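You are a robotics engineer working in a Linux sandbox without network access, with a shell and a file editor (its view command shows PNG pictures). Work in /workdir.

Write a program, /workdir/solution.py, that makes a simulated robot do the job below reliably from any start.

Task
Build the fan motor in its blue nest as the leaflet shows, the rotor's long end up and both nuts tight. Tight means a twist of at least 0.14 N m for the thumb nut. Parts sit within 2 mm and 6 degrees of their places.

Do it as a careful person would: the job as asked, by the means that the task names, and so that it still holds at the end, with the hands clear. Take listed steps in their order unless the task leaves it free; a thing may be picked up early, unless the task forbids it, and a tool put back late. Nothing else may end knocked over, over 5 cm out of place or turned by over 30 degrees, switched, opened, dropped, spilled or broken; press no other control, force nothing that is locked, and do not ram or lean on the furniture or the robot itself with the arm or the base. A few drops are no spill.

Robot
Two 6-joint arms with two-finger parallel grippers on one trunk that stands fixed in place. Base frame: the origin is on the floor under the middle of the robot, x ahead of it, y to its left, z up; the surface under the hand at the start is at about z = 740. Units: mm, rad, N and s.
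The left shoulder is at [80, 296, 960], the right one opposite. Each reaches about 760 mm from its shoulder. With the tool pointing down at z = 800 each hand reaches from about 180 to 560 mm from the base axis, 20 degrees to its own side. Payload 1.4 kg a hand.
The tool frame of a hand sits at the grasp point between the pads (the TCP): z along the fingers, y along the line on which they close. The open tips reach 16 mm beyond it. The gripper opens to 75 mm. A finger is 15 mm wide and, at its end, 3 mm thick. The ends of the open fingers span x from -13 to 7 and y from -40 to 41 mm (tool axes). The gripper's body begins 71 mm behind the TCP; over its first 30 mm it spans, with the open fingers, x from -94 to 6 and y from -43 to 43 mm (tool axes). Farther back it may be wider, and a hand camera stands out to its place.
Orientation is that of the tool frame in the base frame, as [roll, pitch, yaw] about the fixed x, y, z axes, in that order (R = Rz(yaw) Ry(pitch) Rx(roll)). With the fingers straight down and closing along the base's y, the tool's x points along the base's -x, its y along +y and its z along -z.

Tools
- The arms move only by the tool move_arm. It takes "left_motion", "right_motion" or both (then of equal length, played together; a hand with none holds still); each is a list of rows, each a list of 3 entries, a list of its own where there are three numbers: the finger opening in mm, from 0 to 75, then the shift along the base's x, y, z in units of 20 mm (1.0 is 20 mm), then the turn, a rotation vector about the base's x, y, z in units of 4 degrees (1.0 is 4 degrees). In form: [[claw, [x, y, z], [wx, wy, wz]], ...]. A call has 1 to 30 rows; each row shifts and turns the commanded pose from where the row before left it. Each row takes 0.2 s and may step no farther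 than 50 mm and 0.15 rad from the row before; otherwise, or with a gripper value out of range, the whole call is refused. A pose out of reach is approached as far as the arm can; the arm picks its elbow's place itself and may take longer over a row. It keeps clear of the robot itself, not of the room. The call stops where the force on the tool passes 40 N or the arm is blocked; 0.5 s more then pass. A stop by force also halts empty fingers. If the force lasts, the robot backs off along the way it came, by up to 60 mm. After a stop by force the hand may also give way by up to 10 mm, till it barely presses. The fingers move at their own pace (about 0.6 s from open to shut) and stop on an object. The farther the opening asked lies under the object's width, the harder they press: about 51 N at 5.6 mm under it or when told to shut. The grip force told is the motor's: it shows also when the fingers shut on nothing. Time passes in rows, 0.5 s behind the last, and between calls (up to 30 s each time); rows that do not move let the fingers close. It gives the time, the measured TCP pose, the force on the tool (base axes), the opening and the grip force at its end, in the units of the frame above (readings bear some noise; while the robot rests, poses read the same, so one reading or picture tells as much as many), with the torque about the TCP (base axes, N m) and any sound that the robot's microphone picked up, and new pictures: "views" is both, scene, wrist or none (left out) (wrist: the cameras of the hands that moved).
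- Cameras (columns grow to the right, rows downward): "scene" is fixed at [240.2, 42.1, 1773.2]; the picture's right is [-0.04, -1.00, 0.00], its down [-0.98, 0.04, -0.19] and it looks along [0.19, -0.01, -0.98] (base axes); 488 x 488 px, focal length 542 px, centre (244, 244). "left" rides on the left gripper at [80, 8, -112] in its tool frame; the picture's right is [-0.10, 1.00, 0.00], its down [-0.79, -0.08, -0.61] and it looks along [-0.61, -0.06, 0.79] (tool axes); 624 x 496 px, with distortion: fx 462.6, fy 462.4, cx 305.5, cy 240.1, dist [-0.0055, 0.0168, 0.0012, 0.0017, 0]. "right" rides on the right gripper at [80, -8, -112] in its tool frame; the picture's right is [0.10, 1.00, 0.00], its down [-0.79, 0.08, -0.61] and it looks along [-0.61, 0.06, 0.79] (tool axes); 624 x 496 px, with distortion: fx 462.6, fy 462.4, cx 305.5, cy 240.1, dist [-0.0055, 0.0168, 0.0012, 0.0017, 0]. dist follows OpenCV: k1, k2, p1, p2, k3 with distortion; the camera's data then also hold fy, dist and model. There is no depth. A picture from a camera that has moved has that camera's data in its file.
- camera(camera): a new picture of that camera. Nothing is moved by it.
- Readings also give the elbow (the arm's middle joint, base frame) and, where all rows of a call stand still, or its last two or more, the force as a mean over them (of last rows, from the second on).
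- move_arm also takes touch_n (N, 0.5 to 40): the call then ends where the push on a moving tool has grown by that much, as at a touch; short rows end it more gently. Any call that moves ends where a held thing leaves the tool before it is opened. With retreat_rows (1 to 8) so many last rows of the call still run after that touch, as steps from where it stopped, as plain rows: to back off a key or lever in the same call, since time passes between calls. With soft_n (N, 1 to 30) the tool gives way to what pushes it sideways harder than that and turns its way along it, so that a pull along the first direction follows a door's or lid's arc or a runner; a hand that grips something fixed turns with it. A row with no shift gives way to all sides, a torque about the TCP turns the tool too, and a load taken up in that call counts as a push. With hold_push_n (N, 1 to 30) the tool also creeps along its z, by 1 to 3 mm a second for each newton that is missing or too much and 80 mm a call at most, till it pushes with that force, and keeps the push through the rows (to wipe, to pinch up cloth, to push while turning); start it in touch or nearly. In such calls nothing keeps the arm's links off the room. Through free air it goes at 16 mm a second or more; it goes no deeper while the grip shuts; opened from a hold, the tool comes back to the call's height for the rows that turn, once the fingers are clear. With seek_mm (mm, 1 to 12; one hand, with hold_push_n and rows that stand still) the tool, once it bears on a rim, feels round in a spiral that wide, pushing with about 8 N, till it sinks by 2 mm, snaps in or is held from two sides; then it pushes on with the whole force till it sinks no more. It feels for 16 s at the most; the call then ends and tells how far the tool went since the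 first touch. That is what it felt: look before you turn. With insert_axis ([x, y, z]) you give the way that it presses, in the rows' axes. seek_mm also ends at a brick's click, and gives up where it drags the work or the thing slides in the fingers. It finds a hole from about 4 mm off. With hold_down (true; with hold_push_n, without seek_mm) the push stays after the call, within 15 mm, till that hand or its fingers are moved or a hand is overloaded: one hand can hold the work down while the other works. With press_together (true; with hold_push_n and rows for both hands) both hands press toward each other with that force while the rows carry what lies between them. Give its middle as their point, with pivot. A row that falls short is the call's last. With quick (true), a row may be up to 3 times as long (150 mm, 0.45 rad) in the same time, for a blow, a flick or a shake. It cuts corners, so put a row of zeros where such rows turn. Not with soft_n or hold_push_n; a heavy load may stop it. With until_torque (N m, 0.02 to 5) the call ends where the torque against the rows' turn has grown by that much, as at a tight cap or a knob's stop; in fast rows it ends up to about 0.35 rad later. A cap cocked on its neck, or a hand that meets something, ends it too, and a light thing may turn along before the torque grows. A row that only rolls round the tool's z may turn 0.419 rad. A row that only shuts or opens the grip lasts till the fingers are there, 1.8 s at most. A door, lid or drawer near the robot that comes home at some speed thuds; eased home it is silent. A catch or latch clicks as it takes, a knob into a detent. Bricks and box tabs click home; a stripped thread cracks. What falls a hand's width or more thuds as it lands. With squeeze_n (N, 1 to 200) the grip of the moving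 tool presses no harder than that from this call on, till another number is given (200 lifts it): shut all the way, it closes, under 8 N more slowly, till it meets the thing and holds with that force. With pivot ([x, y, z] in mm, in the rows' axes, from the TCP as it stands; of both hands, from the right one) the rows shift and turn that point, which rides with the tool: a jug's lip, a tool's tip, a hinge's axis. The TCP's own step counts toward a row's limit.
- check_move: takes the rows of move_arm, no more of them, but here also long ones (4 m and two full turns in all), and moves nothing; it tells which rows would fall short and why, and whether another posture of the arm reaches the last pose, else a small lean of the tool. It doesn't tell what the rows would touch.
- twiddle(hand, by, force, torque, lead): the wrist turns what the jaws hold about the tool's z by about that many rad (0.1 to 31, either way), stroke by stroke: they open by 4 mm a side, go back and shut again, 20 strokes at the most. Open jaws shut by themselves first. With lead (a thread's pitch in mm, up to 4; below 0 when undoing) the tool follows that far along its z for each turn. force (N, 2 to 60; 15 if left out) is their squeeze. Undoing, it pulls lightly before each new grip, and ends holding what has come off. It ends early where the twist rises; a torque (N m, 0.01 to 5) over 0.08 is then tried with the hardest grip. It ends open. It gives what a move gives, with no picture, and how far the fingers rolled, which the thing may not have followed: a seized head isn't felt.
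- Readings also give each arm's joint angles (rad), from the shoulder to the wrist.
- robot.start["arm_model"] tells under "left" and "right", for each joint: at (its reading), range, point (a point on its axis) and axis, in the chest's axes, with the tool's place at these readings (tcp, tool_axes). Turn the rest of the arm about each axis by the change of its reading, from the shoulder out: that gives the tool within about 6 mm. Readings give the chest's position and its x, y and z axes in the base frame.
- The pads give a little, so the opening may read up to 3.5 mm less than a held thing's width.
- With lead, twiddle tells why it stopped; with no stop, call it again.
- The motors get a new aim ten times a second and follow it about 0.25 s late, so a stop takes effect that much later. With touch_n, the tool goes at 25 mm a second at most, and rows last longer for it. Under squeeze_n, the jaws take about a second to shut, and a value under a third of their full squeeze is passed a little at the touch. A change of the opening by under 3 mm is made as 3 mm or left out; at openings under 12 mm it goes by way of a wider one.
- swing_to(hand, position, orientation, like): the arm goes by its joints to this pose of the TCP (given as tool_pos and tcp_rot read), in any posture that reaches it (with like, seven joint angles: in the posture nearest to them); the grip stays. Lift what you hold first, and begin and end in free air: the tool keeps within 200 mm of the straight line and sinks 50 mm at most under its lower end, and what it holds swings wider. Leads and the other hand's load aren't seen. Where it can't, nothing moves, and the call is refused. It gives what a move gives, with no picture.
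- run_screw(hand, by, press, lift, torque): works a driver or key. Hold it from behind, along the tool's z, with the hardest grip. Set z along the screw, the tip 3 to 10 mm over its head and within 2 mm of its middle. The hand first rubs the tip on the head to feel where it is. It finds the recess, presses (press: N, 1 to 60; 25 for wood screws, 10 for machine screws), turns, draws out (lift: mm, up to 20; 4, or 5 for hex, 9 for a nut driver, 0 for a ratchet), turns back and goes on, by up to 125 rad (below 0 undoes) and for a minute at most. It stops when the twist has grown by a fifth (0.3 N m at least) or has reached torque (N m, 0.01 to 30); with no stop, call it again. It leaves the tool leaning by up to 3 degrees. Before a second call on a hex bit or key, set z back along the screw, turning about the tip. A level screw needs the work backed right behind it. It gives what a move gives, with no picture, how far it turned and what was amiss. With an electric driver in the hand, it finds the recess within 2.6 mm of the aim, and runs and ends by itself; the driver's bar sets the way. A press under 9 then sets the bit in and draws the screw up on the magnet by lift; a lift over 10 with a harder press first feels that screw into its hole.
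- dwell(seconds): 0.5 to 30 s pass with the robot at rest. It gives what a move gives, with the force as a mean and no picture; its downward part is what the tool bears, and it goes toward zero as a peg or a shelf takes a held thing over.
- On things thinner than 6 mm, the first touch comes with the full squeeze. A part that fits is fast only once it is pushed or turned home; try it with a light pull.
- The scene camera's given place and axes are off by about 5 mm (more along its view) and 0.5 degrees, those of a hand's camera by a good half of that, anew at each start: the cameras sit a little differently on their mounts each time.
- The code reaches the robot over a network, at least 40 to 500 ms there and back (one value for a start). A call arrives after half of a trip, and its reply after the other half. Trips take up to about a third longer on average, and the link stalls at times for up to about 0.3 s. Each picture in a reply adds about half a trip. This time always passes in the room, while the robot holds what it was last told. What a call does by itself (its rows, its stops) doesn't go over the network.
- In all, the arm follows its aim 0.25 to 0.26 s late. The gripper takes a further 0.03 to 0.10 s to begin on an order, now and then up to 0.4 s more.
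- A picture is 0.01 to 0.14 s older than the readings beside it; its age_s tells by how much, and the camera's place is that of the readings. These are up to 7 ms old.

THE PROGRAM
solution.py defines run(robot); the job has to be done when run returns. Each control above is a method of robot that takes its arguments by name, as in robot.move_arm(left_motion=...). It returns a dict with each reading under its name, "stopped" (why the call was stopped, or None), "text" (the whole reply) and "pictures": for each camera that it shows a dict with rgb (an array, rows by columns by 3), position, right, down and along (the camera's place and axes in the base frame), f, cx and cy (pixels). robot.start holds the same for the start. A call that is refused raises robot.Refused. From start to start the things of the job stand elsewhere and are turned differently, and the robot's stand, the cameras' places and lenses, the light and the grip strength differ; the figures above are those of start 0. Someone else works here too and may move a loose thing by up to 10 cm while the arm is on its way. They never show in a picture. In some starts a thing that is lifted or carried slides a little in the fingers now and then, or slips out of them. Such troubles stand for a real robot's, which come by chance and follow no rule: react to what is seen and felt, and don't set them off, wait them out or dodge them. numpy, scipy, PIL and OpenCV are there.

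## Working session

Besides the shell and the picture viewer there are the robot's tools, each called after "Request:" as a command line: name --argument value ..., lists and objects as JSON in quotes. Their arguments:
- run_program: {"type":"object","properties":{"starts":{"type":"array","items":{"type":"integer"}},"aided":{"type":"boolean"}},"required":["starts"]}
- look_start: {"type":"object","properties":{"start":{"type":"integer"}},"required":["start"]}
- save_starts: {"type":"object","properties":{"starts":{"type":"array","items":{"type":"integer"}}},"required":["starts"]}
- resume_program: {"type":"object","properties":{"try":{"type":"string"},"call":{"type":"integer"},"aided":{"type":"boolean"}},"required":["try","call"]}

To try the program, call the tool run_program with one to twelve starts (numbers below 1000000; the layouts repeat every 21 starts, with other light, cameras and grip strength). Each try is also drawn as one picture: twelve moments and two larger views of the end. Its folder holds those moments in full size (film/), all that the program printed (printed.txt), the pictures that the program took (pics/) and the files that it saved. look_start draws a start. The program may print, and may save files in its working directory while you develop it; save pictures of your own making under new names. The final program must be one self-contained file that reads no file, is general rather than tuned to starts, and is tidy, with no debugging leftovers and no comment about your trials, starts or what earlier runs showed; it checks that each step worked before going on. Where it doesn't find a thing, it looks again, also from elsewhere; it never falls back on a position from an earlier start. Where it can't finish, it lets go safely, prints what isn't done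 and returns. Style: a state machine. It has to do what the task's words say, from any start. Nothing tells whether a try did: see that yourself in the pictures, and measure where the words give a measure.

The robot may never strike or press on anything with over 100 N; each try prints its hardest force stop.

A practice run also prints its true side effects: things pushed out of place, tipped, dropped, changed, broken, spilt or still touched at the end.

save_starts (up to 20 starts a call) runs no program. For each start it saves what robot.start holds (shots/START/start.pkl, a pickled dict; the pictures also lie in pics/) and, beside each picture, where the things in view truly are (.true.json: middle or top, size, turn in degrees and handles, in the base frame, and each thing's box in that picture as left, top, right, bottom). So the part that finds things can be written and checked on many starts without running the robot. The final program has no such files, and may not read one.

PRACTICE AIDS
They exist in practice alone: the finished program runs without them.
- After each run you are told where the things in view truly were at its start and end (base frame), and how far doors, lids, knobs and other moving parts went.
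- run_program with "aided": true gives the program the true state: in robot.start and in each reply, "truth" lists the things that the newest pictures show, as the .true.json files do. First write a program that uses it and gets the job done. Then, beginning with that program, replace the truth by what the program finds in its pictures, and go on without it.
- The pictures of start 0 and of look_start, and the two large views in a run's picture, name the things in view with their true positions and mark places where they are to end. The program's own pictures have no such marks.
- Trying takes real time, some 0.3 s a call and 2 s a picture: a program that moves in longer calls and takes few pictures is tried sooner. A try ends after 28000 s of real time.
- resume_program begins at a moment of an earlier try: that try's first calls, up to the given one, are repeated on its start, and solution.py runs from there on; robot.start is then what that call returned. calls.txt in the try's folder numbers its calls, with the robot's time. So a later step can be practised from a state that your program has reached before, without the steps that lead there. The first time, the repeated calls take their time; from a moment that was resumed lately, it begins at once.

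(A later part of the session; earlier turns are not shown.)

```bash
                    and self.reaches(hand, shifted(grasp, rise * UP), 0.62)):
                best = cost, bearing + swing
        return best

    def taking(self, hand, part, tilt):
        return self.best_heading(hand, part.kind, part.place, tilt, part.kind.claw, 30, part)

    def giving(self, hand, step, tilt):
        return self.best_heading(hand, step.kind, self.seat(step, step.rest), tilt, release_claw(step.kind),
                                 self.hover(step) - step.rest)

    def plan(self, step, may_relay):
        """The cheapest way to bring a part to its seat; it may be better set down nearer first."""
        ways = [(hand, tilt, tilt_cost(tilt), *self.giving(hand, step, tilt)) for hand in self.hands for tilt in TILTS]
        takes = {(hand, tilt, part): self.taking(hand, part, tilt)
                 for hand in self.hands for tilt in TILTS for part in self.chart.of_kind(step.kind)}
        plans = [Plan(base + giving + takes[hand, tilt, part][0], hand, part, tilt, takes[hand, tilt, part][1], give)
                 for hand, tilt, base, giving, give in ways for part in self.chart.of_kind(step.kind)]
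        best = min(plans, key=lambda plan: plan.cost)
        finisher, _, base, giving, _ = min(ways, key=lambda way: way[2] + way[3])
        if may_relay and best.cost > base + giving + RELAY_COST * (2 if step.kind is ROTOR else 1):
            for (hand, tilt, part), (taking, take) in sorted(takes.items(), key=lambda t: tilt_cost(t[0][1]) + t[1][0]):
                spot = take is not None and self.free_spot(hand, finisher, part, tilt)
                if spot:
                    return Plan(taking, hand, part, tilt, take, *spot)
        return best if best.cost < np.inf else None

    def free_spot(self, hand, finisher, part, tilt):
        """A heading and a bare place on the mat where one hand can leave a part for the next."""
        bare = cv2.distanceTransform(self.chart.bare.astype(np.uint8), cv2.DIST_L2, 3) * CELL
        spots = on_bench(list(itertools.product(range(50, 200, 10), range(10, GRID_SIZE[1], 10))))
        spots = spots[bare[tuple(cells_of(spots).T[::-1])] > part.kind.radius + 25]
        spots = sorted(spots, key=lambda spot: sum(abs(arm.bearing_of(spot)[1] - 440) for arm in (hand, finisher))
                       + 0.15 * np.linalg.norm(spot - part.foot))
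        for spot in spots[:120]:
            heading = hand.bearing_of(spot)[0]
            grasp = part.kind.grasp(spot, heading, tilt)
            if (self.clearance(spot[None]) > part.kind.radius + 35
                    and self.clearance(apply(grasp, gripper_points(part.kind.claw)), part) > 8
                    and self.reaches(hand, grasp)):
                return heading, spot
        return None

    def stroke(self, step):
        """The hand, its tilt and the headings, first to last, for turning a nut on its stud."""
        foot, points, best = self.seat(step, step.seat)[:3, 3], gripper_points(NUT_CLAW), (np.inf, None)
        for hand, tilt in itertools.product(self.hands, TILTS):
            headings = hand.bearing_of(foot)[0] + np.arange(72, -73, -6) * DEG
            free = [self.clearance(apply(grasp, points)) > 2.5 and self.reaches(hand, grasp, 0.62)
                    for grasp in (NUT.grasp(foot, heading, tilt) for heading in headings)]
            for is_free, run in itertools.groupby(zip(free, headings), key=lambda pair: pair[0]):
                run = [heading for _, heading in run]
                cost = tilt_cost(tilt) / 2 + 500 / len(run)
                if is_free and len(run) > 6 and cost < best[0]:
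                    best = cost, (hand, tilt, run)
        return best[1]
E
cat > src/z_main.py <<'E'


# ---------------------------------------------------------------------------------------------
# The job, as a state machine
# ---------------------------------------------------------------------------------------------

PARKING = {"left": 30, "right": 0}  # headings (degrees) at which an idle arm waits
SCANS = ({"left": (6, -14, -34), "right": (22, 0)},
         {"left": (16, -4, -24, -44), "right": (44, 32, 11)})
CALIBRATION = ((0, 0, 340), (28, 8, 290), (-28, 8, 290), (0, -11, 300), (0, 17, 280))  # swing, tilt, distance
THROUGH = 2.2  # a part this far under a gate has passed it (mm)
PECKS = 14
TIGHT = 0.22  # N m, with a margin over the 0.14 that is asked for
TROUBLES = 9  # in one step, before giving up


class State(enum.Enum):
    FIND_NEST = enum.auto()
    CALIBRATE = enum.auto()
    SURVEY = enum.auto()
    PICK = enum.auto()
    SET_DOWN = enum.auto()
    INSERT = enum.auto()
    RELEASE = enum.auto()
    CHECK = enum.auto()
    PRESS = enum.auto()
    RUN_DOWN = enum.auto()
    TIGHTEN = enum.auto()
    NEXT_STEP = enum.auto()
    RECOVER = enum.auto()
    FINISH = enum.auto()
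    GIVE_UP = enum.auto()
    END = enum.auto()


class Job:
    """Each state is the method of its name, which returns the next state or raises Trouble."""

    def __init__(self, robot):
        self.robot = robot
        self.hands = [Hand(robot, name) for name in ("left", "right")]
        self.hand = self.hands[0]
        self.site = self.plan = self.strokes = self.seen = None
        self.calibrated = False
        self.steps = list(STEPS)
        self.counts = collections.Counter()
        self.trouble = ""

    def run(self):
        state = State.FIND_NEST
        while state is not State.END:
            enter(self, state)  #D
            try:
                self.counts[state] += 1
                state = getattr(self, state.name.lower())()
            except (Trouble, self.robot.Refused) as trouble:
                trace("\nTROUBLE", state.name, trouble)  #D
                self.trouble = str(trouble)
                state = State.RECOVER if self.counts[State.RECOVER] < TROUBLES else State.GIVE_UP

    @property
    def step(self):
        return self.steps[0]

    # ----- getting about

    def park(self, hand):
        joints = hand.lookout(PARKING[hand.name] * DEG, 280)
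        if np.abs(joints - hand.joints).max() > 0.05:
            self.leave(hand, joints)

    def leave(self, hand, joints, **options):
        """Goes to readings high above the bench."""
        hand.follow([*(self.site.route(hand, hand.model(joints)[0])[:1] if self.site else []), joints], **options)

    def use(self, hand):
        if hand is not self.hand:
            self.park(self.hand)
        self.hand = hand
        return hand

    def travel(self, target, **options):
        self.hand.follow(self.site.route(self.hand, target), **options)

    # ----- finding the way round

    def find_nest(self):
        for hand in self.hands:
            hand.find_mount()
            self.park(hand)
        nest = next((place for place in map(blue_patch, self.wide_views()) if place is not None), None)
        if nest is None:
            raise Trouble("the blue nest is not to be seen")
        self.site = Site(self.hands, nest)
        return State.CALIBRATE

    def wide_views(self):
        yield View(self.robot.camera(camera="scene")["pictures"]["scene"])
        for scan, hand in itertools.product(SCANS, self.hands):
            for heading in scan[hand.name]:
                self.use(hand).follow([hand.lookout(heading * DEG, 300)], look=True)
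                yield hand.view()

    def calibrate(self):
        """Each hand looks at the nest from several sides and so learns where it truly is."""
        site, whole = self.site, NEST.joined(REAR)
        for hand in self.hands:
            self.use(hand)
            bearing, distance = hand.bearing_of(site.nest[:3, 3])
            tilt, found = np.clip((distance - 480) / 4.5, 12, 28) * DEG, 0
            for swing, more, away in CALIBRATION:
                target = hand.sight(site.nest[:3, 3] + 10 * UP, bearing + swing * DEG, tilt + more * DEG, away)
                hand.follow([hand.nearest(shifted(target, UP * max(0, BENCH + 150 - target[2, 3])))], look=True)
                view = hand.view()
                start = view.locate(whole, site.nest, 28, [hand.body()])[0] if found else self.first_sight(view)
                fit = hand.measure(view, whole, site.nest, start=start, spreads=WIDE)
                trace("  cal", hand.name, round(fit.agreement, 2), fit.step * D6)  #D
                if fit.good(0.7):
                    hand.learn(fit, view)
                    found += 1
            if found < 3:
                raise Trouble(f"the {hand.name} hand does not see the nest well")
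        self.calibrated = True
        return State.SURVEY

    def first_sight(self, view):
        """The nest in a picture of a hand that is not calibrated. The first hand settles how it is turned."""
        site, others, patch = self.site, [self.hand.body()], blue_patch(view)
        if patch is None:
            return view.locate(NEST, site.nest, 66, others)[0]
        guesses = [upright(view.eye + (patch[:3, 3] - view.eye) * scale, yaw_of(patch) + yaw * DEG)
                   for scale in (0.93, 1, 1.07) for yaw in (-7, 0, 7, 83, 90, 97)]
        found = view.search(NEST, guesses, 18, others)[0]
        if self.hand is self.hands[0]:
            site.nest = site.home = site.stack = upright(site.nest[:3, 3], wrap(yaw_of(found), math.pi))
        return upright(found[:3, 3], yaw_of(site.nest) + wrap(yaw_of(found) - yaw_of(site.nest), math.pi))

    def survey(self):
        """Charts the bench anew, as things may have been moved, and plans the next move of a part."""
        site, kind = self.site, self.step.kind
        chart, needed = Chart(site.nest[:3, 3], site.bodies()), sum(step.kind is kind for step in self.steps)
        for scan, claw, radius in zip(SCANS, (4, OPEN), (280, 340)):
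            for hand in (self.hand, site.other(self.hand)):
                other = site.other(self.use(hand))
                for heading in scan[hand.name]:
                    self.leave(hand, hand.lookout(heading * DEG, radius), claw=claw, look=True)
                    chart.add(hand.view(), hand.body(), other.spheres(other.joints))
            if len(chart.of_kind(kind)) >= needed:
                break
        site.chart = chart
        trace("  chart", [(p.kind.name, *p.foot[:2].round().tolist()) for p in chart.parts])  #D
        if not chart.of_kind(kind):
            raise Trouble(f"no {kind.name} stands on the bench")
        self.park(self.hand)
        self.plan = site.plan(self.step, may_relay=self.counts[State.SET_DOWN] < 2)
        if self.plan is None:
            raise Trouble(f"no hand can bring the {kind.name} to its place")
        p = self.plan  #D
        trace("  plan", p.hand.name, round(p.cost, 1), p.part.foot, np.array([p.tilt, p.take, p.give]) / DEG, p.spot)  #D
        return State.PICK

    # ----- moving a part

    def pick(self):
        plan, hand = self.plan, self.use(self.plan.hand)
        kind, back = plan.part.kind, -level(plan.take)
        hand.attend(plan.part.place, uncertainty([6, 6, 0.1], [0.05, 0.05, 2 if kind.square else 0.01]))

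        def grasp():
            turned = wrap(yaw_of(hand.subject) - plan.take, 90 * DEG) if kind.square else 0
            return kind.grasp(hand.subject[:3, 3], plan.take + turned, plan.tilt)

        def look(reach):
            view, others = hand.view(), self.site.bodies()
            start = view.locate(kind.shape, hand.subject, reach, [hand.body(), *others])[0]
            fit = hand.measure(view, kind.shape, None, others, start=start, spreads=WIDE)
            trace("  see", round(fit.agreement, 2), fit.step * D6, "miss", difference(hand.place, grasp()) * D6)  #D
            if not fit.good(0.62):
                raise Trouble(f"the {kind.name} is no longer where it was")
            hand.learn(fit, view)

        self.travel(shifted(grasp(), 45 * UP + 20 * back), claw=OPEN, look=True)
        look(50)
        hand.go(shifted(grasp(), (26 if kind.square else 14) * UP + 3 * back), pace=16, claw=kind.claw, look=True)
        look(12)
        hand.go(shifted(grasp(), 3 * UP), pace=6, look=True)
        look(6)
        for attempt in range(6):
            miss = np.abs(difference(hand.place, grasp())[:3]).max()
            if miss < (0.9 if kind.hold < 5 else 1.5) + 0.15 * attempt:
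                break
            hand.follow([hand.fine(grasp(), hand.subject[:3, 3])], pace=3, look=True)
            look(4)
        else:
            raise Trouble(f"the fingers do not get round the {kind.name}")
        hand.grip(0, squeeze_n=HARDEST)
        self.take_up(kind, hand.subject)
        self.site.chart.parts = [part for part in self.site.chart.parts if part is not plan.part]
        return State.INSERT if plan.spot is None else State.SET_DOWN

    def take_up(self, kind, place):
        """Lifts what the fingers have shut on a little, and makes sure of it."""
        hand = self.hand
        load = Load(hand, kind, place)
        trace("  closed", hand.opening, load.held[:3, 3])  #D
        if not load.is_there():
            raise Trouble(f"the fingers missed the {kind.name}")
        load.held[1, 3] = 0
        hand.load, hand.weight = load, kind.weight
        hand.go(shifted(hand.place, 22 * UP), pace=8, look=True)
        load.check(hand.view(), self.site.bodies())
        trace(" at", load.held[:3, 3])  #D

    def holding(self, foot, square_to=None):
        """The tool's pose at which the load stands upright at `foot`, with the planned heading."""
        load = self.hand.load
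        yaw = yaw_of(load.place) + self.plan.give - heading_of(self.hand.place)
        if square_to is not None and load.kind.square:
            yaw += wrap(yaw_of(square_to) - yaw, 90 * DEG)
        return upright(foot, yaw) @ inverse(load.held)

    def set_down(self):
        """Stands the load on a bare spot, to be taken anew from there."""
        hand, spot = self.hand, self.plan.spot
        self.travel(self.holding(spot + 25 * UP), look=True)
        hand.load.check(hand.view())
        hand.go(self.holding(spot + 6 * UP), pace=5)
        for depth in (0, 5, 10, 15):
            hand.go(self.holding(spot - depth * UP), pace=1.5, free=False)
            if hand.load.place[2, 3] > BENCH - depth + 5:
                break
        self.let_go(40)
        return State.SURVEY

    def let_go(self, rise):
        hand, kind = self.hand, self.hand.load.kind
        hand.weight = 0.0
        hand.ease()
        hand.load = None
        hand.grip(release_claw(kind))
        hand.go(shifted(hand.place, rise * UP), pace=10)

    # ----- fitting a part

    def offset(self):
        """Where the load's foot is: its distance from the line of its seat, and its height."""
        foot = apply(inverse(self.site.seat(self.step, 0)), self.hand.load.place[:3, 3])
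        return float(np.linalg.norm(foot[:2])), float(foot[2])

    def in_line(self, height, aside=(0, 0)):
        return self.holding(self.site.seat(self.step, height)[:3, 3] + [*aside, 0], self.site.stack)

    def move_load(self, *heights, aside=(0, 0), **options):
        hand = self.hand
        route = [hand.fine(self.in_line(height, aside), hand.load.place[:3, 3]) for height in heights]
        hand.follow(route, look=True, **options)
        self.site.observe(hand)
        trace(" ->", heights, difference(hand.place, self.in_line(0))[3:] / DEG,  #D
              apply(inverse(self.site.seat(self.step, 0)), hand.load.place[:3, 3]), hand.push[2])  #D
        return self.offset()

    def insert(self):
        hand, site, step = self.hand, self.site, self.step
        site.attend(hand)
        self.travel(self.in_line(site.hover(step) + 3), look=True)
        site.observe(hand)
        trace(" hover", self.offset())  #D
        for gate in step.gates:
            self.lower_to(gate + 2.5, stride=28 if gate == step.gates[0] else 12)
            self.pass_gate(gate)
        if step.rest < step.gates[-1] - THROUGH:
            self.lower_to(step.rest - 1, stride=12)
        return State.RELEASE

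    def lower_to(self, goal, stride):
        """Lowers the load in line; where it binds it is pushed a little, then left."""
        height, stalls = self.offset()[1], 0
        while height > goal + 1.5 and stalls < 4:
            stop = goal + 7 if height > goal + 16 and stride > 20 else goal
            before, height = height, self.move_load(max(stop, height - stride), pace=stride / 4, free=stride > 20)[1]
            stalls = stalls + 1 if before - height < 1 else 0
            self.hand.push = -1.5 * stalls * UP
        self.hand.push = NO_FORCE

    def pass_gate(self, gate):
        """Pecks until the load goes in; after some tries it feels round about the line."""
        shallow = self.step.rest > gate - THROUGH
        for peck in range(PECKS):
            if self.offset()[1] < gate - THROUGH:
                return
            aside = 0.8 * level(2.4 * peck)[:2] * (peck > 4 and not shallow)
            if peck:
                self.move_load(gate + 7, gate + 2.5, aside=aside, pace=2.5)
            off, height = self.move_load(gate + 1, gate - 6, aside=aside, pace=1.5, free=False)
            if height < gate - THROUGH or shallow and off < 0.5 + 0.03 * peck and height < gate + 0.6:
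                return
        raise Trouble(f"the {self.step.name} does not go in")

    def push_down(self, joints, force):
        """Presses down from these readings with a force that rises slowly, and takes it off again."""
        hand, aims = self.hand, []
        for share in np.r_[np.linspace(0.1, 1, 3 + int(force / 2.5)), 1, 1]:
            hand.push = -share * force * UP
            aims.append(hand.aim_for(joints, 0))
        try:
            hand.play(aims, [hand.claw] * len(aims))
            trace("  pushed", force, hand.reply[hand.name + "_ft_force"])  #D
        finally:
            hand.push = NO_FORCE
            aims = np.linspace(hand.aim, hand.aim_for(joints, 0), 3 + int(force / 4))
            hand.play(aims, [hand.claw] * len(aims))

    def release(self):
        hand, step = self.hand, self.step
        self.seen = hand.load.place
        if step.kind is not NUT:
            hand.weight = 0.0
            self.push_down(hand.joints, 6 if step.rest > step.seat else 3)
        self.let_go(max(10.0, self.site.hover(step) - 8 - self.offset()[1] - step.kind.hold))
        return State.CHECK

    def find_on_stack(self, view, heights):
        """The step's part on the stack, at about one of the given heights, or None."""
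        site, kind = self.site, self.step.kind
        others, spread = [self.hand.body(), *site.bodies()], uncertainty([0.5, 0.5, 2], [1, 1, 1])
        fits = [view.fit(kind.shape, site.seat(self.step, height), spread, others) for height in heights]
        fit = max(fits, key=lambda found: found.agreement)
        trace(" on stack", round(fit.agreement, 2), fit.count, difference(fit.place, site.seat(self.step, 0)) * D6)  #D
        return fit.place if fit.good(0.62) else None

    def check(self):
        """Looks whether the part is home, and decides what it still needs."""
        hand, site, step = self.hand, self.site, self.step
        site.attend(hand)
        foot = site.seat(step, step.seat + step.kind.face)[:3, 3]
        bearing, distance = hand.bearing_of(foot)
        target = hand.sight(foot, bearing, np.clip((distance - 440) / 5, 10, 30) * DEG, 190)
        self.travel(shifted(target, UP * max(0, BENCH + OVER_ALL + 18 - target[2, 3])), claw=OPEN, look=True)
        view = site.observe(hand, [(step.kind.shape, site.seat(step, step.rest))], kept=0.3)
        self.seen = self.find_on_stack(view, np.arange(step.seat, step.gates[0] + 3, 2.5))
        if self.seen is None:
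            return State.SURVEY
        foot = apply(inverse(site.seat(step, 0)), self.seen[:3, 3])
        if step.kind is NUT and foot[2] < step.gates[0] - THROUGH:
            return State.NEXT_STEP if self.counts["tight"] and foot[2] < step.seat + 1.5 else State.RUN_DOWN
        if foot[2] < step.seat + (0.7 if self.counts[State.PRESS] < 2 else 1.4):
            return State.NEXT_STEP
        if self.counts[State.PRESS] < 4:
            return State.PRESS
        raise Trouble(f"the {step.name} does not go home")

    def press(self):
        """Presses the part home with the fingertips."""
        hand, site, step, plan = self.hand, self.site, self.step, self.plan
        relative, axes = inverse(site.stack) @ self.seen, tool_axes(plan.give, plan.tilt)

        def above(height):
            top = apply(site.stack @ relative, (step.kind.face + height) * UP)
            return pose(top - axes @ [FINGER_FRONT - 1.5, 0, FINGER_END], axes)

        self.travel(above(max(20.0, site.hover(step) - relative[2, 3] - step.kind.face)), claw=step.span + 14)
        for height, claw in ((14, step.span + 14), (5, step.span), (2, step.span)):
            hand.follow([hand.fine(above(height), site.stack[:3, 3])], pace=height, claw=claw, look=True)
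            site.observe(hand, [(step.kind.shape, site.stack @ relative)])
            trace(" press", difference(hand.place, above(0)) * D6)  #D
        joints = hand.fine(above(0), site.stack[:3, 3])
        hand.follow([joints], pace=1.5, free=False)
        self.push_down(joints, min(33, 24 + 4 * self.counts[State.PRESS]))
        hand.go(above(10), pace=5)
        hand.go(above(max(20.0, site.hover(step) - relative[2, 3] - step.kind.face - 8)), pace=12, claw=step.span + 14)
        return State.CHECK

    # ----- nuts

    def at_nut(self, heading):
        return NUT.grasp(self.seen[:3, 3], heading, self.strokes[1])

    def arc(self, headings):
        route, joints = [], self.hand.joints
        for heading in headings:
            joints = self.hand.joints_for(self.at_nut(heading), joints)[0]
            route.append(joints)
        return route

    def see_nut(self):
        """Measures the nut's height on its stud."""
        height = apply(inverse(self.site.stack), self.seen[:3, 3])[2]
        view = self.site.observe(self.hand, [(NUT.shape, self.seen)])
        place = self.find_on_stack(view, [height])
        if place is None:
            raise Trouble("the nut does not show on its stud")
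        height = apply(inverse(self.site.stack), place[:3, 3])[2]
        self.seen = self.site.seat(self.step, height)
        return height

    def grip_nut(self, squeeze):
        hand, first = self.hand, self.strokes[2][0]
        for _ in range(3):
            miss = difference(hand.place, self.at_nut(first))[:3]
            trace("  nut miss", miss)  #D
            if np.abs(miss).max() < 1.6:
                break
            hand.follow([hand.fine(self.at_nut(first), self.seen[:3, 3])], pace=3)
        hand.grip(0, squeeze_n=squeeze)
        if abs(hand.opening - NUT.width + 1) > 3.5:
            raise Trouble("the fingers missed the nut")

    def turn_back(self):
        """Lets the nut go and swings back to the beginning of a stroke."""
        hand = self.hand
        hand.ease()
        hand.grip(NUT_CLAW)
        now = heading_of(hand.place)
        hand.follow(self.arc([h for h in self.strokes[2][::-1] if h > now] or self.strokes[2][:1]), pace=32, look=True)
        return self.see_nut()

    def run_down(self):
        """Turns the nut down its stud with a light grip, stroke by stroke."""
        site, step = self.site, self.step
        self.counts["tight"] = 0
        self.park(self.hand)
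        self.strokes = site.stroke(step)
        if self.strokes is None:
            raise Trouble("no hand can turn the nut")
        hand, headings = self.use(self.strokes[0]), self.strokes[2]
        trace("  strokes", hand.name, np.array([self.strokes[1], headings[0], headings[-1]]) / DEG)  #D
        site.attend(hand)
        middle = headings[len(headings) // 2]
        self.travel(shifted(self.at_nut(middle), 38 * UP), claw=NUT_CLAW, look=True)
        self.see_nut()
        hand.go(shifted(self.at_nut(middle), 12 * UP), pace=10, look=True)
        self.see_nut()
        hand.go(self.at_nut(middle), pace=4)
        heights = [self.turn_back()]
        while heights[-1] > step.seat + 0.35:
            if len(heights) > 5 and heights[-6] - heights[-1] < 0.25:
                if heights[-1] < step.seat + 1.5:
                    break
                raise Trouble("the nut does not run down")
            self.grip_nut(12)
            hand.push = -1.0 * UP * (heights[-1] > step.rest - 0.6)
            hand.follow(self.arc(headings[1:]), pace=24, free=False)
            trace("  turned", hand.opening, round(hand.twist(self.seen[:3, 3]), 2), difference(hand.place, self.at_nut(headings[-1])) * D6)  #D
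            heights.append(self.turn_back())
        return State.TIGHTEN

    def twists(self):
        """Goes through a stroke in small steps, and yields the twist read after each."""
        for joints in self.arc(self.strokes[2][1:]):
            self.hand.follow([joints], pace=20, free=False)
            yield self.hand.twist(self.seen[:3, 3])

    def tighten(self):
        """Turns on with a firm grip until the twist, less that of an empty stroke, is enough."""
        idle = np.array(list(self.twists()))
        trace("  idle", idle)  #D
        idle = np.polyval(np.polyfit(np.arange(len(idle)), idle, 1), np.arange(len(idle)))
        for _ in range(9):
            self.turn_back()
            self.grip_nut(HARDEST)
            felt = []
            for twist, friction in zip(self.twists(), idle):
                felt.append(twist - friction)
                if len(felt) > 2 and np.mean(felt[-3:]) > TIGHT:
                    self.counts["tight"] = 1
                    break
            trace("  felt", np.array(felt), self.hand.opening)  #D
            if self.counts["tight"]:
                self.hand.ease()
                self.hand.grip(NUT_CLAW)
                self.hand.follow([self.hand.nearest(shifted(self.hand.place, 16 * UP))], pace=8)
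                return State.CHECK
        raise Trouble("the nut does not come tight")

    # ----- between the steps

    def next_step(self):
        step = self.steps.pop(0)
        self.site.built = self.site.built.joined(step.kind.shape, (*step.centre, step.seat))
        self.counts.clear()
        return State.SURVEY if self.steps else State.FINISH

    def recover(self):
        """Gets the hand clear, and takes up the step again from what is then seen."""
        hand = self.hand
        hand.ease()
        if not self.calibrated:
            return State.FIND_NEST
        if hand.load and hand.load.is_there():
            off, height = self.offset()
            if off < 3 and height < self.step.gates[-1] - THROUGH:
                return State.RELEASE
            hand.go(shifted(hand.place, 8 * UP), pace=4)
            if self.counts[State.INSERT] % 2 and self.plan.spot is None:
                return State.INSERT
            spot = self.site.free_spot(hand, hand, self.plan.part, self.plan.tilt)
            if spot is None:
                return State.INSERT
            self.plan.give, self.plan.spot = spot
            return State.SET_DOWN
        hand.load, hand.weight = None, 0.0
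        hand.grip(min(OPEN, hand.opening + 8), squeeze_n=HARDEST)
        return State.CHECK

    def finish(self):
        for hand in self.hands:
            self.park(hand)
        print("The motor is built and both nuts are tight.")
        return State.END

    def give_up(self):
        print(f"Not done: {', '.join(step.name for step in self.steps)}. Last trouble: {self.trouble}.")
        for hand in self.hands:
            try:
                if hand.load:
                    self.let_go(20)
                self.park(hand)
            except (Trouble, self.robot.Refused) as trouble:
                print(f"The {hand.name} hand stays where it is: {trouble}.")
        return State.END


def run(robot):
    Job(robot).run()
E
sed -i 's/^import itertools/import collections\nimport enum\nimport itertools/' src/a_geom.py
cat > devrun.py <<'E'


# ---- development harness
import pickle,time,os,io,sys
np.set_printoptions(precision=2,suppress=True,linewidth=250)
D6=np.array([1,1,1,1/DEG,1/DEG,1/DEG])
_log=None
def trace(*a,**k):
    global _log
    if _log is None: _log=open('log.txt','w')
    print(*a,**k,file=_log,flush=True)
class Counter:
    """Counts calls and pictures, keeps the last truth."""
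    def __init__(s,robot,n=0):
        s.robot=robot;s.Refused=robot.Refused;s.start=robot.start;s.n=n;s.pics=0;s.time=0;s.truth=robot.start.get('truth');s.t0=time.time()
    def __getattr__(s,name):
        if name.startswith('__'): raise AttributeError(name)
        def call(**kw):
            r=getattr(s.robot,name)(**kw);s.n+=1;s.pics+=len(r.get('pictures') or {});s.time=r.get('time_s',s.time)
            if r.get('pictures') and r.get('truth'): s.truth=r['truth']
            odd=[l for l in r['text'].split('\n') if not l.startswith(('left','right','chest','time_s','picture','/')) or 'reach' in l]
            if odd: trace('  {',s.n,' | '.join(odd)[:300],'}')
            return r
        return call
class _P(pickle.Pickler):
    def persistent_id(s,o):
        if isinstance(o,Counter): return 'robot'
        if isinstance(o,type) and globals().get(o.__name__) is o: return 'g:'+o.__name__
        if isinstance(o,State): return 's:'+o.name
        if isinstance(o,Kind): return 'k:%d'%KINDS.index(o)
        if isinstance(o,Step): return 't:%d'%STEPS.index(o)
        if isinstance(o,dict) and 'rgb' in o: return 'none'
def _load(f,robot):
    class U(pickle.Unpickler):
        def persistent_load(s,p):
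            if p=='robot': return robot
            if p=='none': return None
            k,v=p.split(':');return {'g':lambda:globals()[v],'s':lambda:State[v],'k':lambda:KINDS[int(v)],'t':lambda:STEPS[int(v)]}[k]()
    return U(open(f,'rb')).load()
def enter(job,state):
    r=job.robot
    trace(f'\n== {state.name} {job.steps[0].name if job.steps else ""} call {r.n} pics {r.pics} t {r.time} real {time.time()-r.t0:.0f}')
    if state in (State.NEXT_STEP,State.RECOVER,State.FINISH) and r.truth: trace('  truth',[(t['name'][:9],*t['centre'][:2],t['foot_top_z'][0]-740,t.get('tilt')) for t in r.truth if 'leaflet' not in t['name']])
    if KEEP and state not in (State.FIND_NEST,State.CALIBRATE):
        ch=job.site.chart if job.site else None
        if ch: ch.sights=[];ch.room=ch.room.astype(np.float16)
        import gzip
        with gzip.open(f'state_{r.n}_{state.name}.pkl','wb',1) as f: _P(f).dump((job,state))
KEEP=True
def run(robot):
    if RESUME:
        import gzip,glob
        f=glob.glob(f'/workdir/runs/{RESUME[0]}/state_{RESUME[1]}_{RESUME[2]}.pkl')[0];open('/tmp/_s%d.pkl'%os.getpid(),'wb').write(gzip.open(f).read())
        rb=Counter(robot,RESUME[1]);job,state=_load('/tmp/_s%d.pkl'%os.getpid(),rb)
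        for h in job.hands: h.reply={**h.reply,'pictures':None}
        job.run(state)
    else: Job(Counter(robot)).run()
E
python - <<'E'
p='/workdir/src/z_main.py';s=open(p).read()
s=s.replace('''    def run(self):
        state = State.FIND_NEST
''','''    def run(self, state=State.FIND_NEST):
''')
open(p,'w').write(s)
E
cat > build.py <<'E'
import sys,glob,re
# build.py final | dev [run call STATE] | files...
src=''.join(open(f).read() for f in sorted(glob.glob('/workdir/src/[a-z]_*.py')))
a=sys.argv[1:] or ['dev']
if a[0]=='final': src=''.join(l for l in src.splitlines(True) if not l.rstrip().endswith('#D'))
else:
    src+=open('/workdir/devrun.py').read()+'RESUME=%r\n'%((a[1],int(a[2]),a[3]) if len(a)>3 else None,)
    if len(a)==2 or len(a)==5: src+=open(a[-1]).read()
open('/workdir/solution.py','w').write(src)
E
sed -i "s#src/\[a-y\]_\*.py')): exec#src/[a-z]_*.py')): exec#" dev.py; echo "def trace(*a,**k): pass" >> dev.py
cat > t3.py <<'E'
from dev import *
import time
NM={'ball bearing':BEARING,'thumb nut':NUT,'wound stator':STATOR,'rotor':ROTOR,'front motor bracket':BRACKET}
NY=[90,190,40,140,-10,-10,-10,-10,-10,190,190,None]
for k in map(int,sys.argv[1:]):
    s=pickle.load(open(f'shots/{k}/start.pkl','rb'));T=json.load(open(f'shots/{k}/pics/000_scene.true.json'));T=T if isinstance(T,list) else T['things']
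    class Rb: start=s
    H=[Hand(Rb,n) for n in ('left','right')]
    for h in H: h.joints=h.lookout(PARKING[h.name]*DEG,280)
    t=[t for t in T if t['name'].startswith('rear')]
    g=blue_patch(View(s['pictures']['scene']))
    n=t[0]['centre'][:2] if t else [round((g[0,3]-35)/50)*50+35,round((g[1,3]+10)/50)*50-10]
    site=Site(H,upright([*n,740]));ch=site.chart=Chart(site.nest[:3,3],site.bodies());ch.bare[:]=True
    ch.parts=[Part(NM[t['name']],upright([*t['centre'][:2],740],t['yaw']*DEG),1) for t in T if t['name'] in NM]
    cl=np.ones_like(ch.bare,np.uint8);c=cells_of(site.nest[None,:3,3]+[45,-146,0])[0];cl[c[1]-20:c[1]+20,c[0]-16:c[0]+16]=0;ch.room=cv2.distanceTransform(cl,cv2.DIST_L2,3)*CELL
    out=f'{k} {n} ';t0=time.time()
    for st in STEPS:
        for r in range(3):
            p=site.plan(st,r<2) if ch.of_kind(st.kind) else None
            if p is None: out+='NONE ';break
            out+=f'{p.hand.name[0]}{p.tilt/DEG:.0f}/{p.give/DEG:.0f}c{p.cost:.0f}'+('>' if p.spot is not None else ' ')
            ch.parts.remove(p.part)
            if p.spot is None: break
            ch.parts.append(Part(st.kind,upright(p.spot,p.give),1))
        if st.kind is NUT:
            x=site.stroke(st);out+=f'[{x[0].name[0]}{x[1]/DEG:.0f}:{(x[2][0]-x[2][-1])/DEG:.0f}] ' if x else '[NO] '
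        site.built=site.built.joined(st.kind.shape,(*st.centre,st.seat))
    print(out,round(time.time()-t0),flush=True)
E
python t3.py 0 1 2 3 4 5 6 7 8 9 & python t3.py 10 11 12 13 14 15 16 17 18 19; wait
```

```text
10 [535.0, 190.0] l18/-28c12 l30/0c8 l18/-13c0 l18/-13c1 l18/0c7 l18/-15c0 [l18:144] l22/-11c2 [l22:144]  13
0 [535.0, 90.0] l18/-24c9 l18/-0c7 l38/-24c16 l18/-24c1 r18/43c4>l18/-0c4 l22/-25c4 [l30:84] l34/-22c9 [l22:144]  14
11 [535.0, 40.0] l22/-29c11 l22/0c10 l22/-29c2 l22/-29c3 r34/0c14 r30/32c6 [l30:66] r38/39c16 [l22:144]  13
1 [535.0, 190.0] l18/-28c12 l30/-0c10 l18/-13c0 l18/-13c1 r18/43c1>l18/-0c3 l18/-15c0 [l18:144] r18/43c0>l18/-11c0 [l22:144]  14
12 [535.0, -10.0] l26/-33c13 l26/0c9 r26/31c4 r26/31c8 r26/0c9 r26/28c4 [l34:60] r22/35c2 [l30:144]  12
2 [535.0, 40.0] l18/-29c9 l22/-0c10 l34/-29c8 r46/49c0>l22/-29c3 l22/-0c6 l30/-30c6 [l30:66] r30/39c6 [l22:144]  13
13 [535.0, -10.0] l26/-33c13 l26/-0c10 r26/31c4 l26/-33c5 r26/0c10 r26/28c4 [l34:60] r22/35c2 [l30:144]  12
3 [535.0, 140.0] l18/-26c11 l30/-0c14 l26/-19c4 l18/-19c1 l18/-0c8 l18/-20c0 [l18:108] l18/-17c0 [l22:144]  13
14 [585.0, -10.0] l34/-31c17 l38/-0c22 r34/29c8 r34/29c9 r38/0c24 r34/26c8 [r50:66] r34/32c8 [l34:96]  14
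4 [535.0, -10.0] l26/-33c13 l26/-0c15 l46/-33c32 l26/-33c5 r26/0c15 r26/28c4 [l34:60] l22/-32c2 [l30:144]  12
15 [535, 90] l18/-24c9 l22/0c11 l30/-24c6 l18/-24c1 l26/0c9 l22/-25c2 [l30:84] l34/-30c14>l18/-22c0 [l22:144]  14
5 [535, -10] l26/-33c13 r26/0c15 l34/-33c8 l30/-33c7 r26/0c11 r26/28c4 [l34:60] r42/43c0>l22/-32c2 [l30:144]  12
16 [535, 90] l18/-24c9 l18/-0c6 l30/-24c6 l30/-24c7 l38/-39c4>l18/-0c4 l30/-25c6 [l30:84] l38/-22c16 [l22:144]  13
6 [585.0, -10.0] l34/-31c17 l38/0c23 r34/29c8 l34/-31c9 r38/0c26 r38/26c16 [r50:66] l30/-30c6 [l34:96]  14
17 [535.0, 40.0] l22/-29c11 l22/-0c13 l34/-29c8 l22/-29c3 r34/0c18 l30/-30c6 [l30:66] r30/39c6 [l22:144]  12
7 [535.0, -10.0] l26/-33c13 l26/0c11 r34/31c8 r38/31c18 r26/0c15 r26/28c4 [l34:60] l22/-32c2 [l30:144]  12
18 [535, 90] l22/-24c11 l18/-0c6 l18/-24c0 l22/-24c3 r18/43c5>l18/-0c4 l22/-25c2 [l30:84] r38/42c16 [l22:144]  13
8 [535.0, -10.0] l26/-33c13 l26/0c15 r26/31c4 l50/-43c0>r26/31c5 r26/0c13 r26/28c4 [l34:60] r22/35c2 [l30:144]  13
19 [535.0, 90.0] l18/-24c9 l18/0c6 l18/-24c0 l18/-24c1 r18/43c2>l18/0c4 l26/-25c4 [l30:84] l30/-22c6 [l22:144]  14
9 [535.0, 190.0] l18/-28c12 NONE l18/-13c0 l18/-13c1 l18/-0c8 l18/-15c0 [l18:144] r38/43c0>l18/-11c0 [l22:144]  14/workdir/src/g_site.py:156: RuntimeWarning: overflow encountered in multiply
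  bare = cv2.distanceTransform(self.chart.bare.astype(np.uint8), cv2.DIST_L2, 3) * CELL
/workdir/src/g_site.py:156: RuntimeWarning: overflow encountered in multiply
  bare = cv2.distanceTransform(self.chart.bare.astype(np.uint8), cv2.DIST_L2, 3) * CELL
```

```bash
cd /workdir && ls && wc -l src/* && cat build.py devrun.py
```

```text
an21.py
build.py
crop.py
dev.py
devrun.py
exp1.py
old
parts_dev.py
pics
plot.py
runs
scenes.py
shots
solution.py
src
start0
t1.py
t2.py
t3.py
tile.py
tmp
  248 src/a_geom.py
  256 src/b_shapes.py
  149 src/c_view.py
   59 src/d_arm.py
  379 src/e_hand.py
  181 src/f_survey.py
  182 src/g_site.py
  523 src/z_main.py
 1977 total
import sys,glob,re
# build.py final | dev [run call STATE] | files...
src=''.join(open(f).read() for f in sorted(glob.glob('/workdir/src/[a-z]_*.py')))
a=sys.argv[1:] or ['dev']
if a[0]=='final': src=''.join(l for l in src.splitlines(True) if not l.rstrip().endswith('#D'))
else:
    src+=open('/workdir/devrun.py').read()+'RESUME=%r\n'%((a[1],int(a[2]),a[3]) if len(a)>3 else None,)
    if len(a)==2 or len(a)==5: src+=open(a[-1]).read()
open('/workdir/solution.py','w').write(src)


# ---- development harness
import pickle,time,os,io,sys
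np.set_printoptions(precision=2,suppress=True,linewidth=250)
D6=np.array([1,1,1,1/DEG,1/DEG,1/DEG])
_log=None
def trace(*a,**k):
    global _log
    if _log is None: _log=open('log.txt','w')
    print(*a,**k,file=_log,flush=True)
class Counter:
    """Counts calls and pictures, keeps the last truth."""
    def __init__(s,robot,n=0):
        s.robot=robot;s.Refused=robot.Refused;s.start=robot.start;s.n=n;s.pics=0;s.time=0;s.truth=robot.start.get('truth');s.t0=time.time()
    def __getattr__(s,name):
        if name.startswith('__'): raise AttributeError(name)
        def call(**kw):
            r=getattr(s.robot,name)(**kw);s.n+=1;s.pics+=len(r.get('pictures') or {});s.time=r.get('time_s',s.time)
            if r.get('pictures') and r.get('truth'): s.truth=r['truth']
            odd=[l for l in r['text'].split('\n') if not l.startswith(('left','right','chest','time_s','picture','/')) or 'reach' in l]
            if odd: trace('  {',s.n,' | '.join(odd)[:300],'}')
            return r
        return call
class _P(pickle.Pickler):
    def persistent_id(s,o):
        if isinstance(o,Counter): return 'robot'
        if isinstance(o,type) and globals().get(o.__name__) is o: return 'g:'+o.__name__
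        if isinstance(o,State): return 's:'+o.name
        if isinstance(o,Kind): return 'k:%d'%KINDS.index(o)
        if isinstance(o,Step): return 't:%d'%STEPS.index(o)
        if isinstance(o,dict) and 'rgb' in o: return 'none'
def _load(f,robot):
    class U(pickle.Unpickler):
        def persistent_load(s,p):
            if p=='robot': return robot
            if p=='none': return None
            k,v=p.split(':');return {'g':lambda:globals()[v],'s':lambda:State[v],'k':lambda:KINDS[int(v)],'t':lambda:STEPS[int(v)]}[k]()
    return U(open(f,'rb')).load()
def enter(job,state):
    r=job.robot
    trace(f'\n== {state.name} {job.steps[0].name if job.steps else ""} call {r.n} pics {r.pics} t {r.time} real {time.time()-r.t0:.0f}')
    if state in (State.NEXT_STEP,State.RECOVER,State.FINISH) and r.truth: trace('  truth',[(t['name'][:9],*t['centre'][:2],t['foot_top_z'][0]-740,t.get('tilt')) for t in r.truth if 'leaflet' not in t['name']])
    if KEEP and state not in (State.FIND_NEST,State.CALIBRATE):
        ch=job.site.chart if job.site else None
        if ch: ch.sights=[];ch.room=ch.room.astype(np.float16)
        import gzip
        with gzip.open(f'state_{r.n}_{state.name}.pkl','wb',1) as f: _P(f).dump((job,state))
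KEEP=True
def run(robot):
    if RESUME:
        import gzip,glob
        f=glob.glob(f'/workdir/runs/{RESUME[0]}/state_{RESUME[1]}_{RESUME[2]}.pkl')[0];open('/tmp/_s%d.pkl'%os.getpid(),'wb').write(gzip.open(f).read())
        rb=Counter(robot,RESUME[1]);job,state=_load('/tmp/_s%d.pkl'%os.getpid(),rb)
        for h in job.hands: h.reply={**h.reply,'pictures':None}
        job.run(state)
    else: Job(Counter(robot)).run()
```

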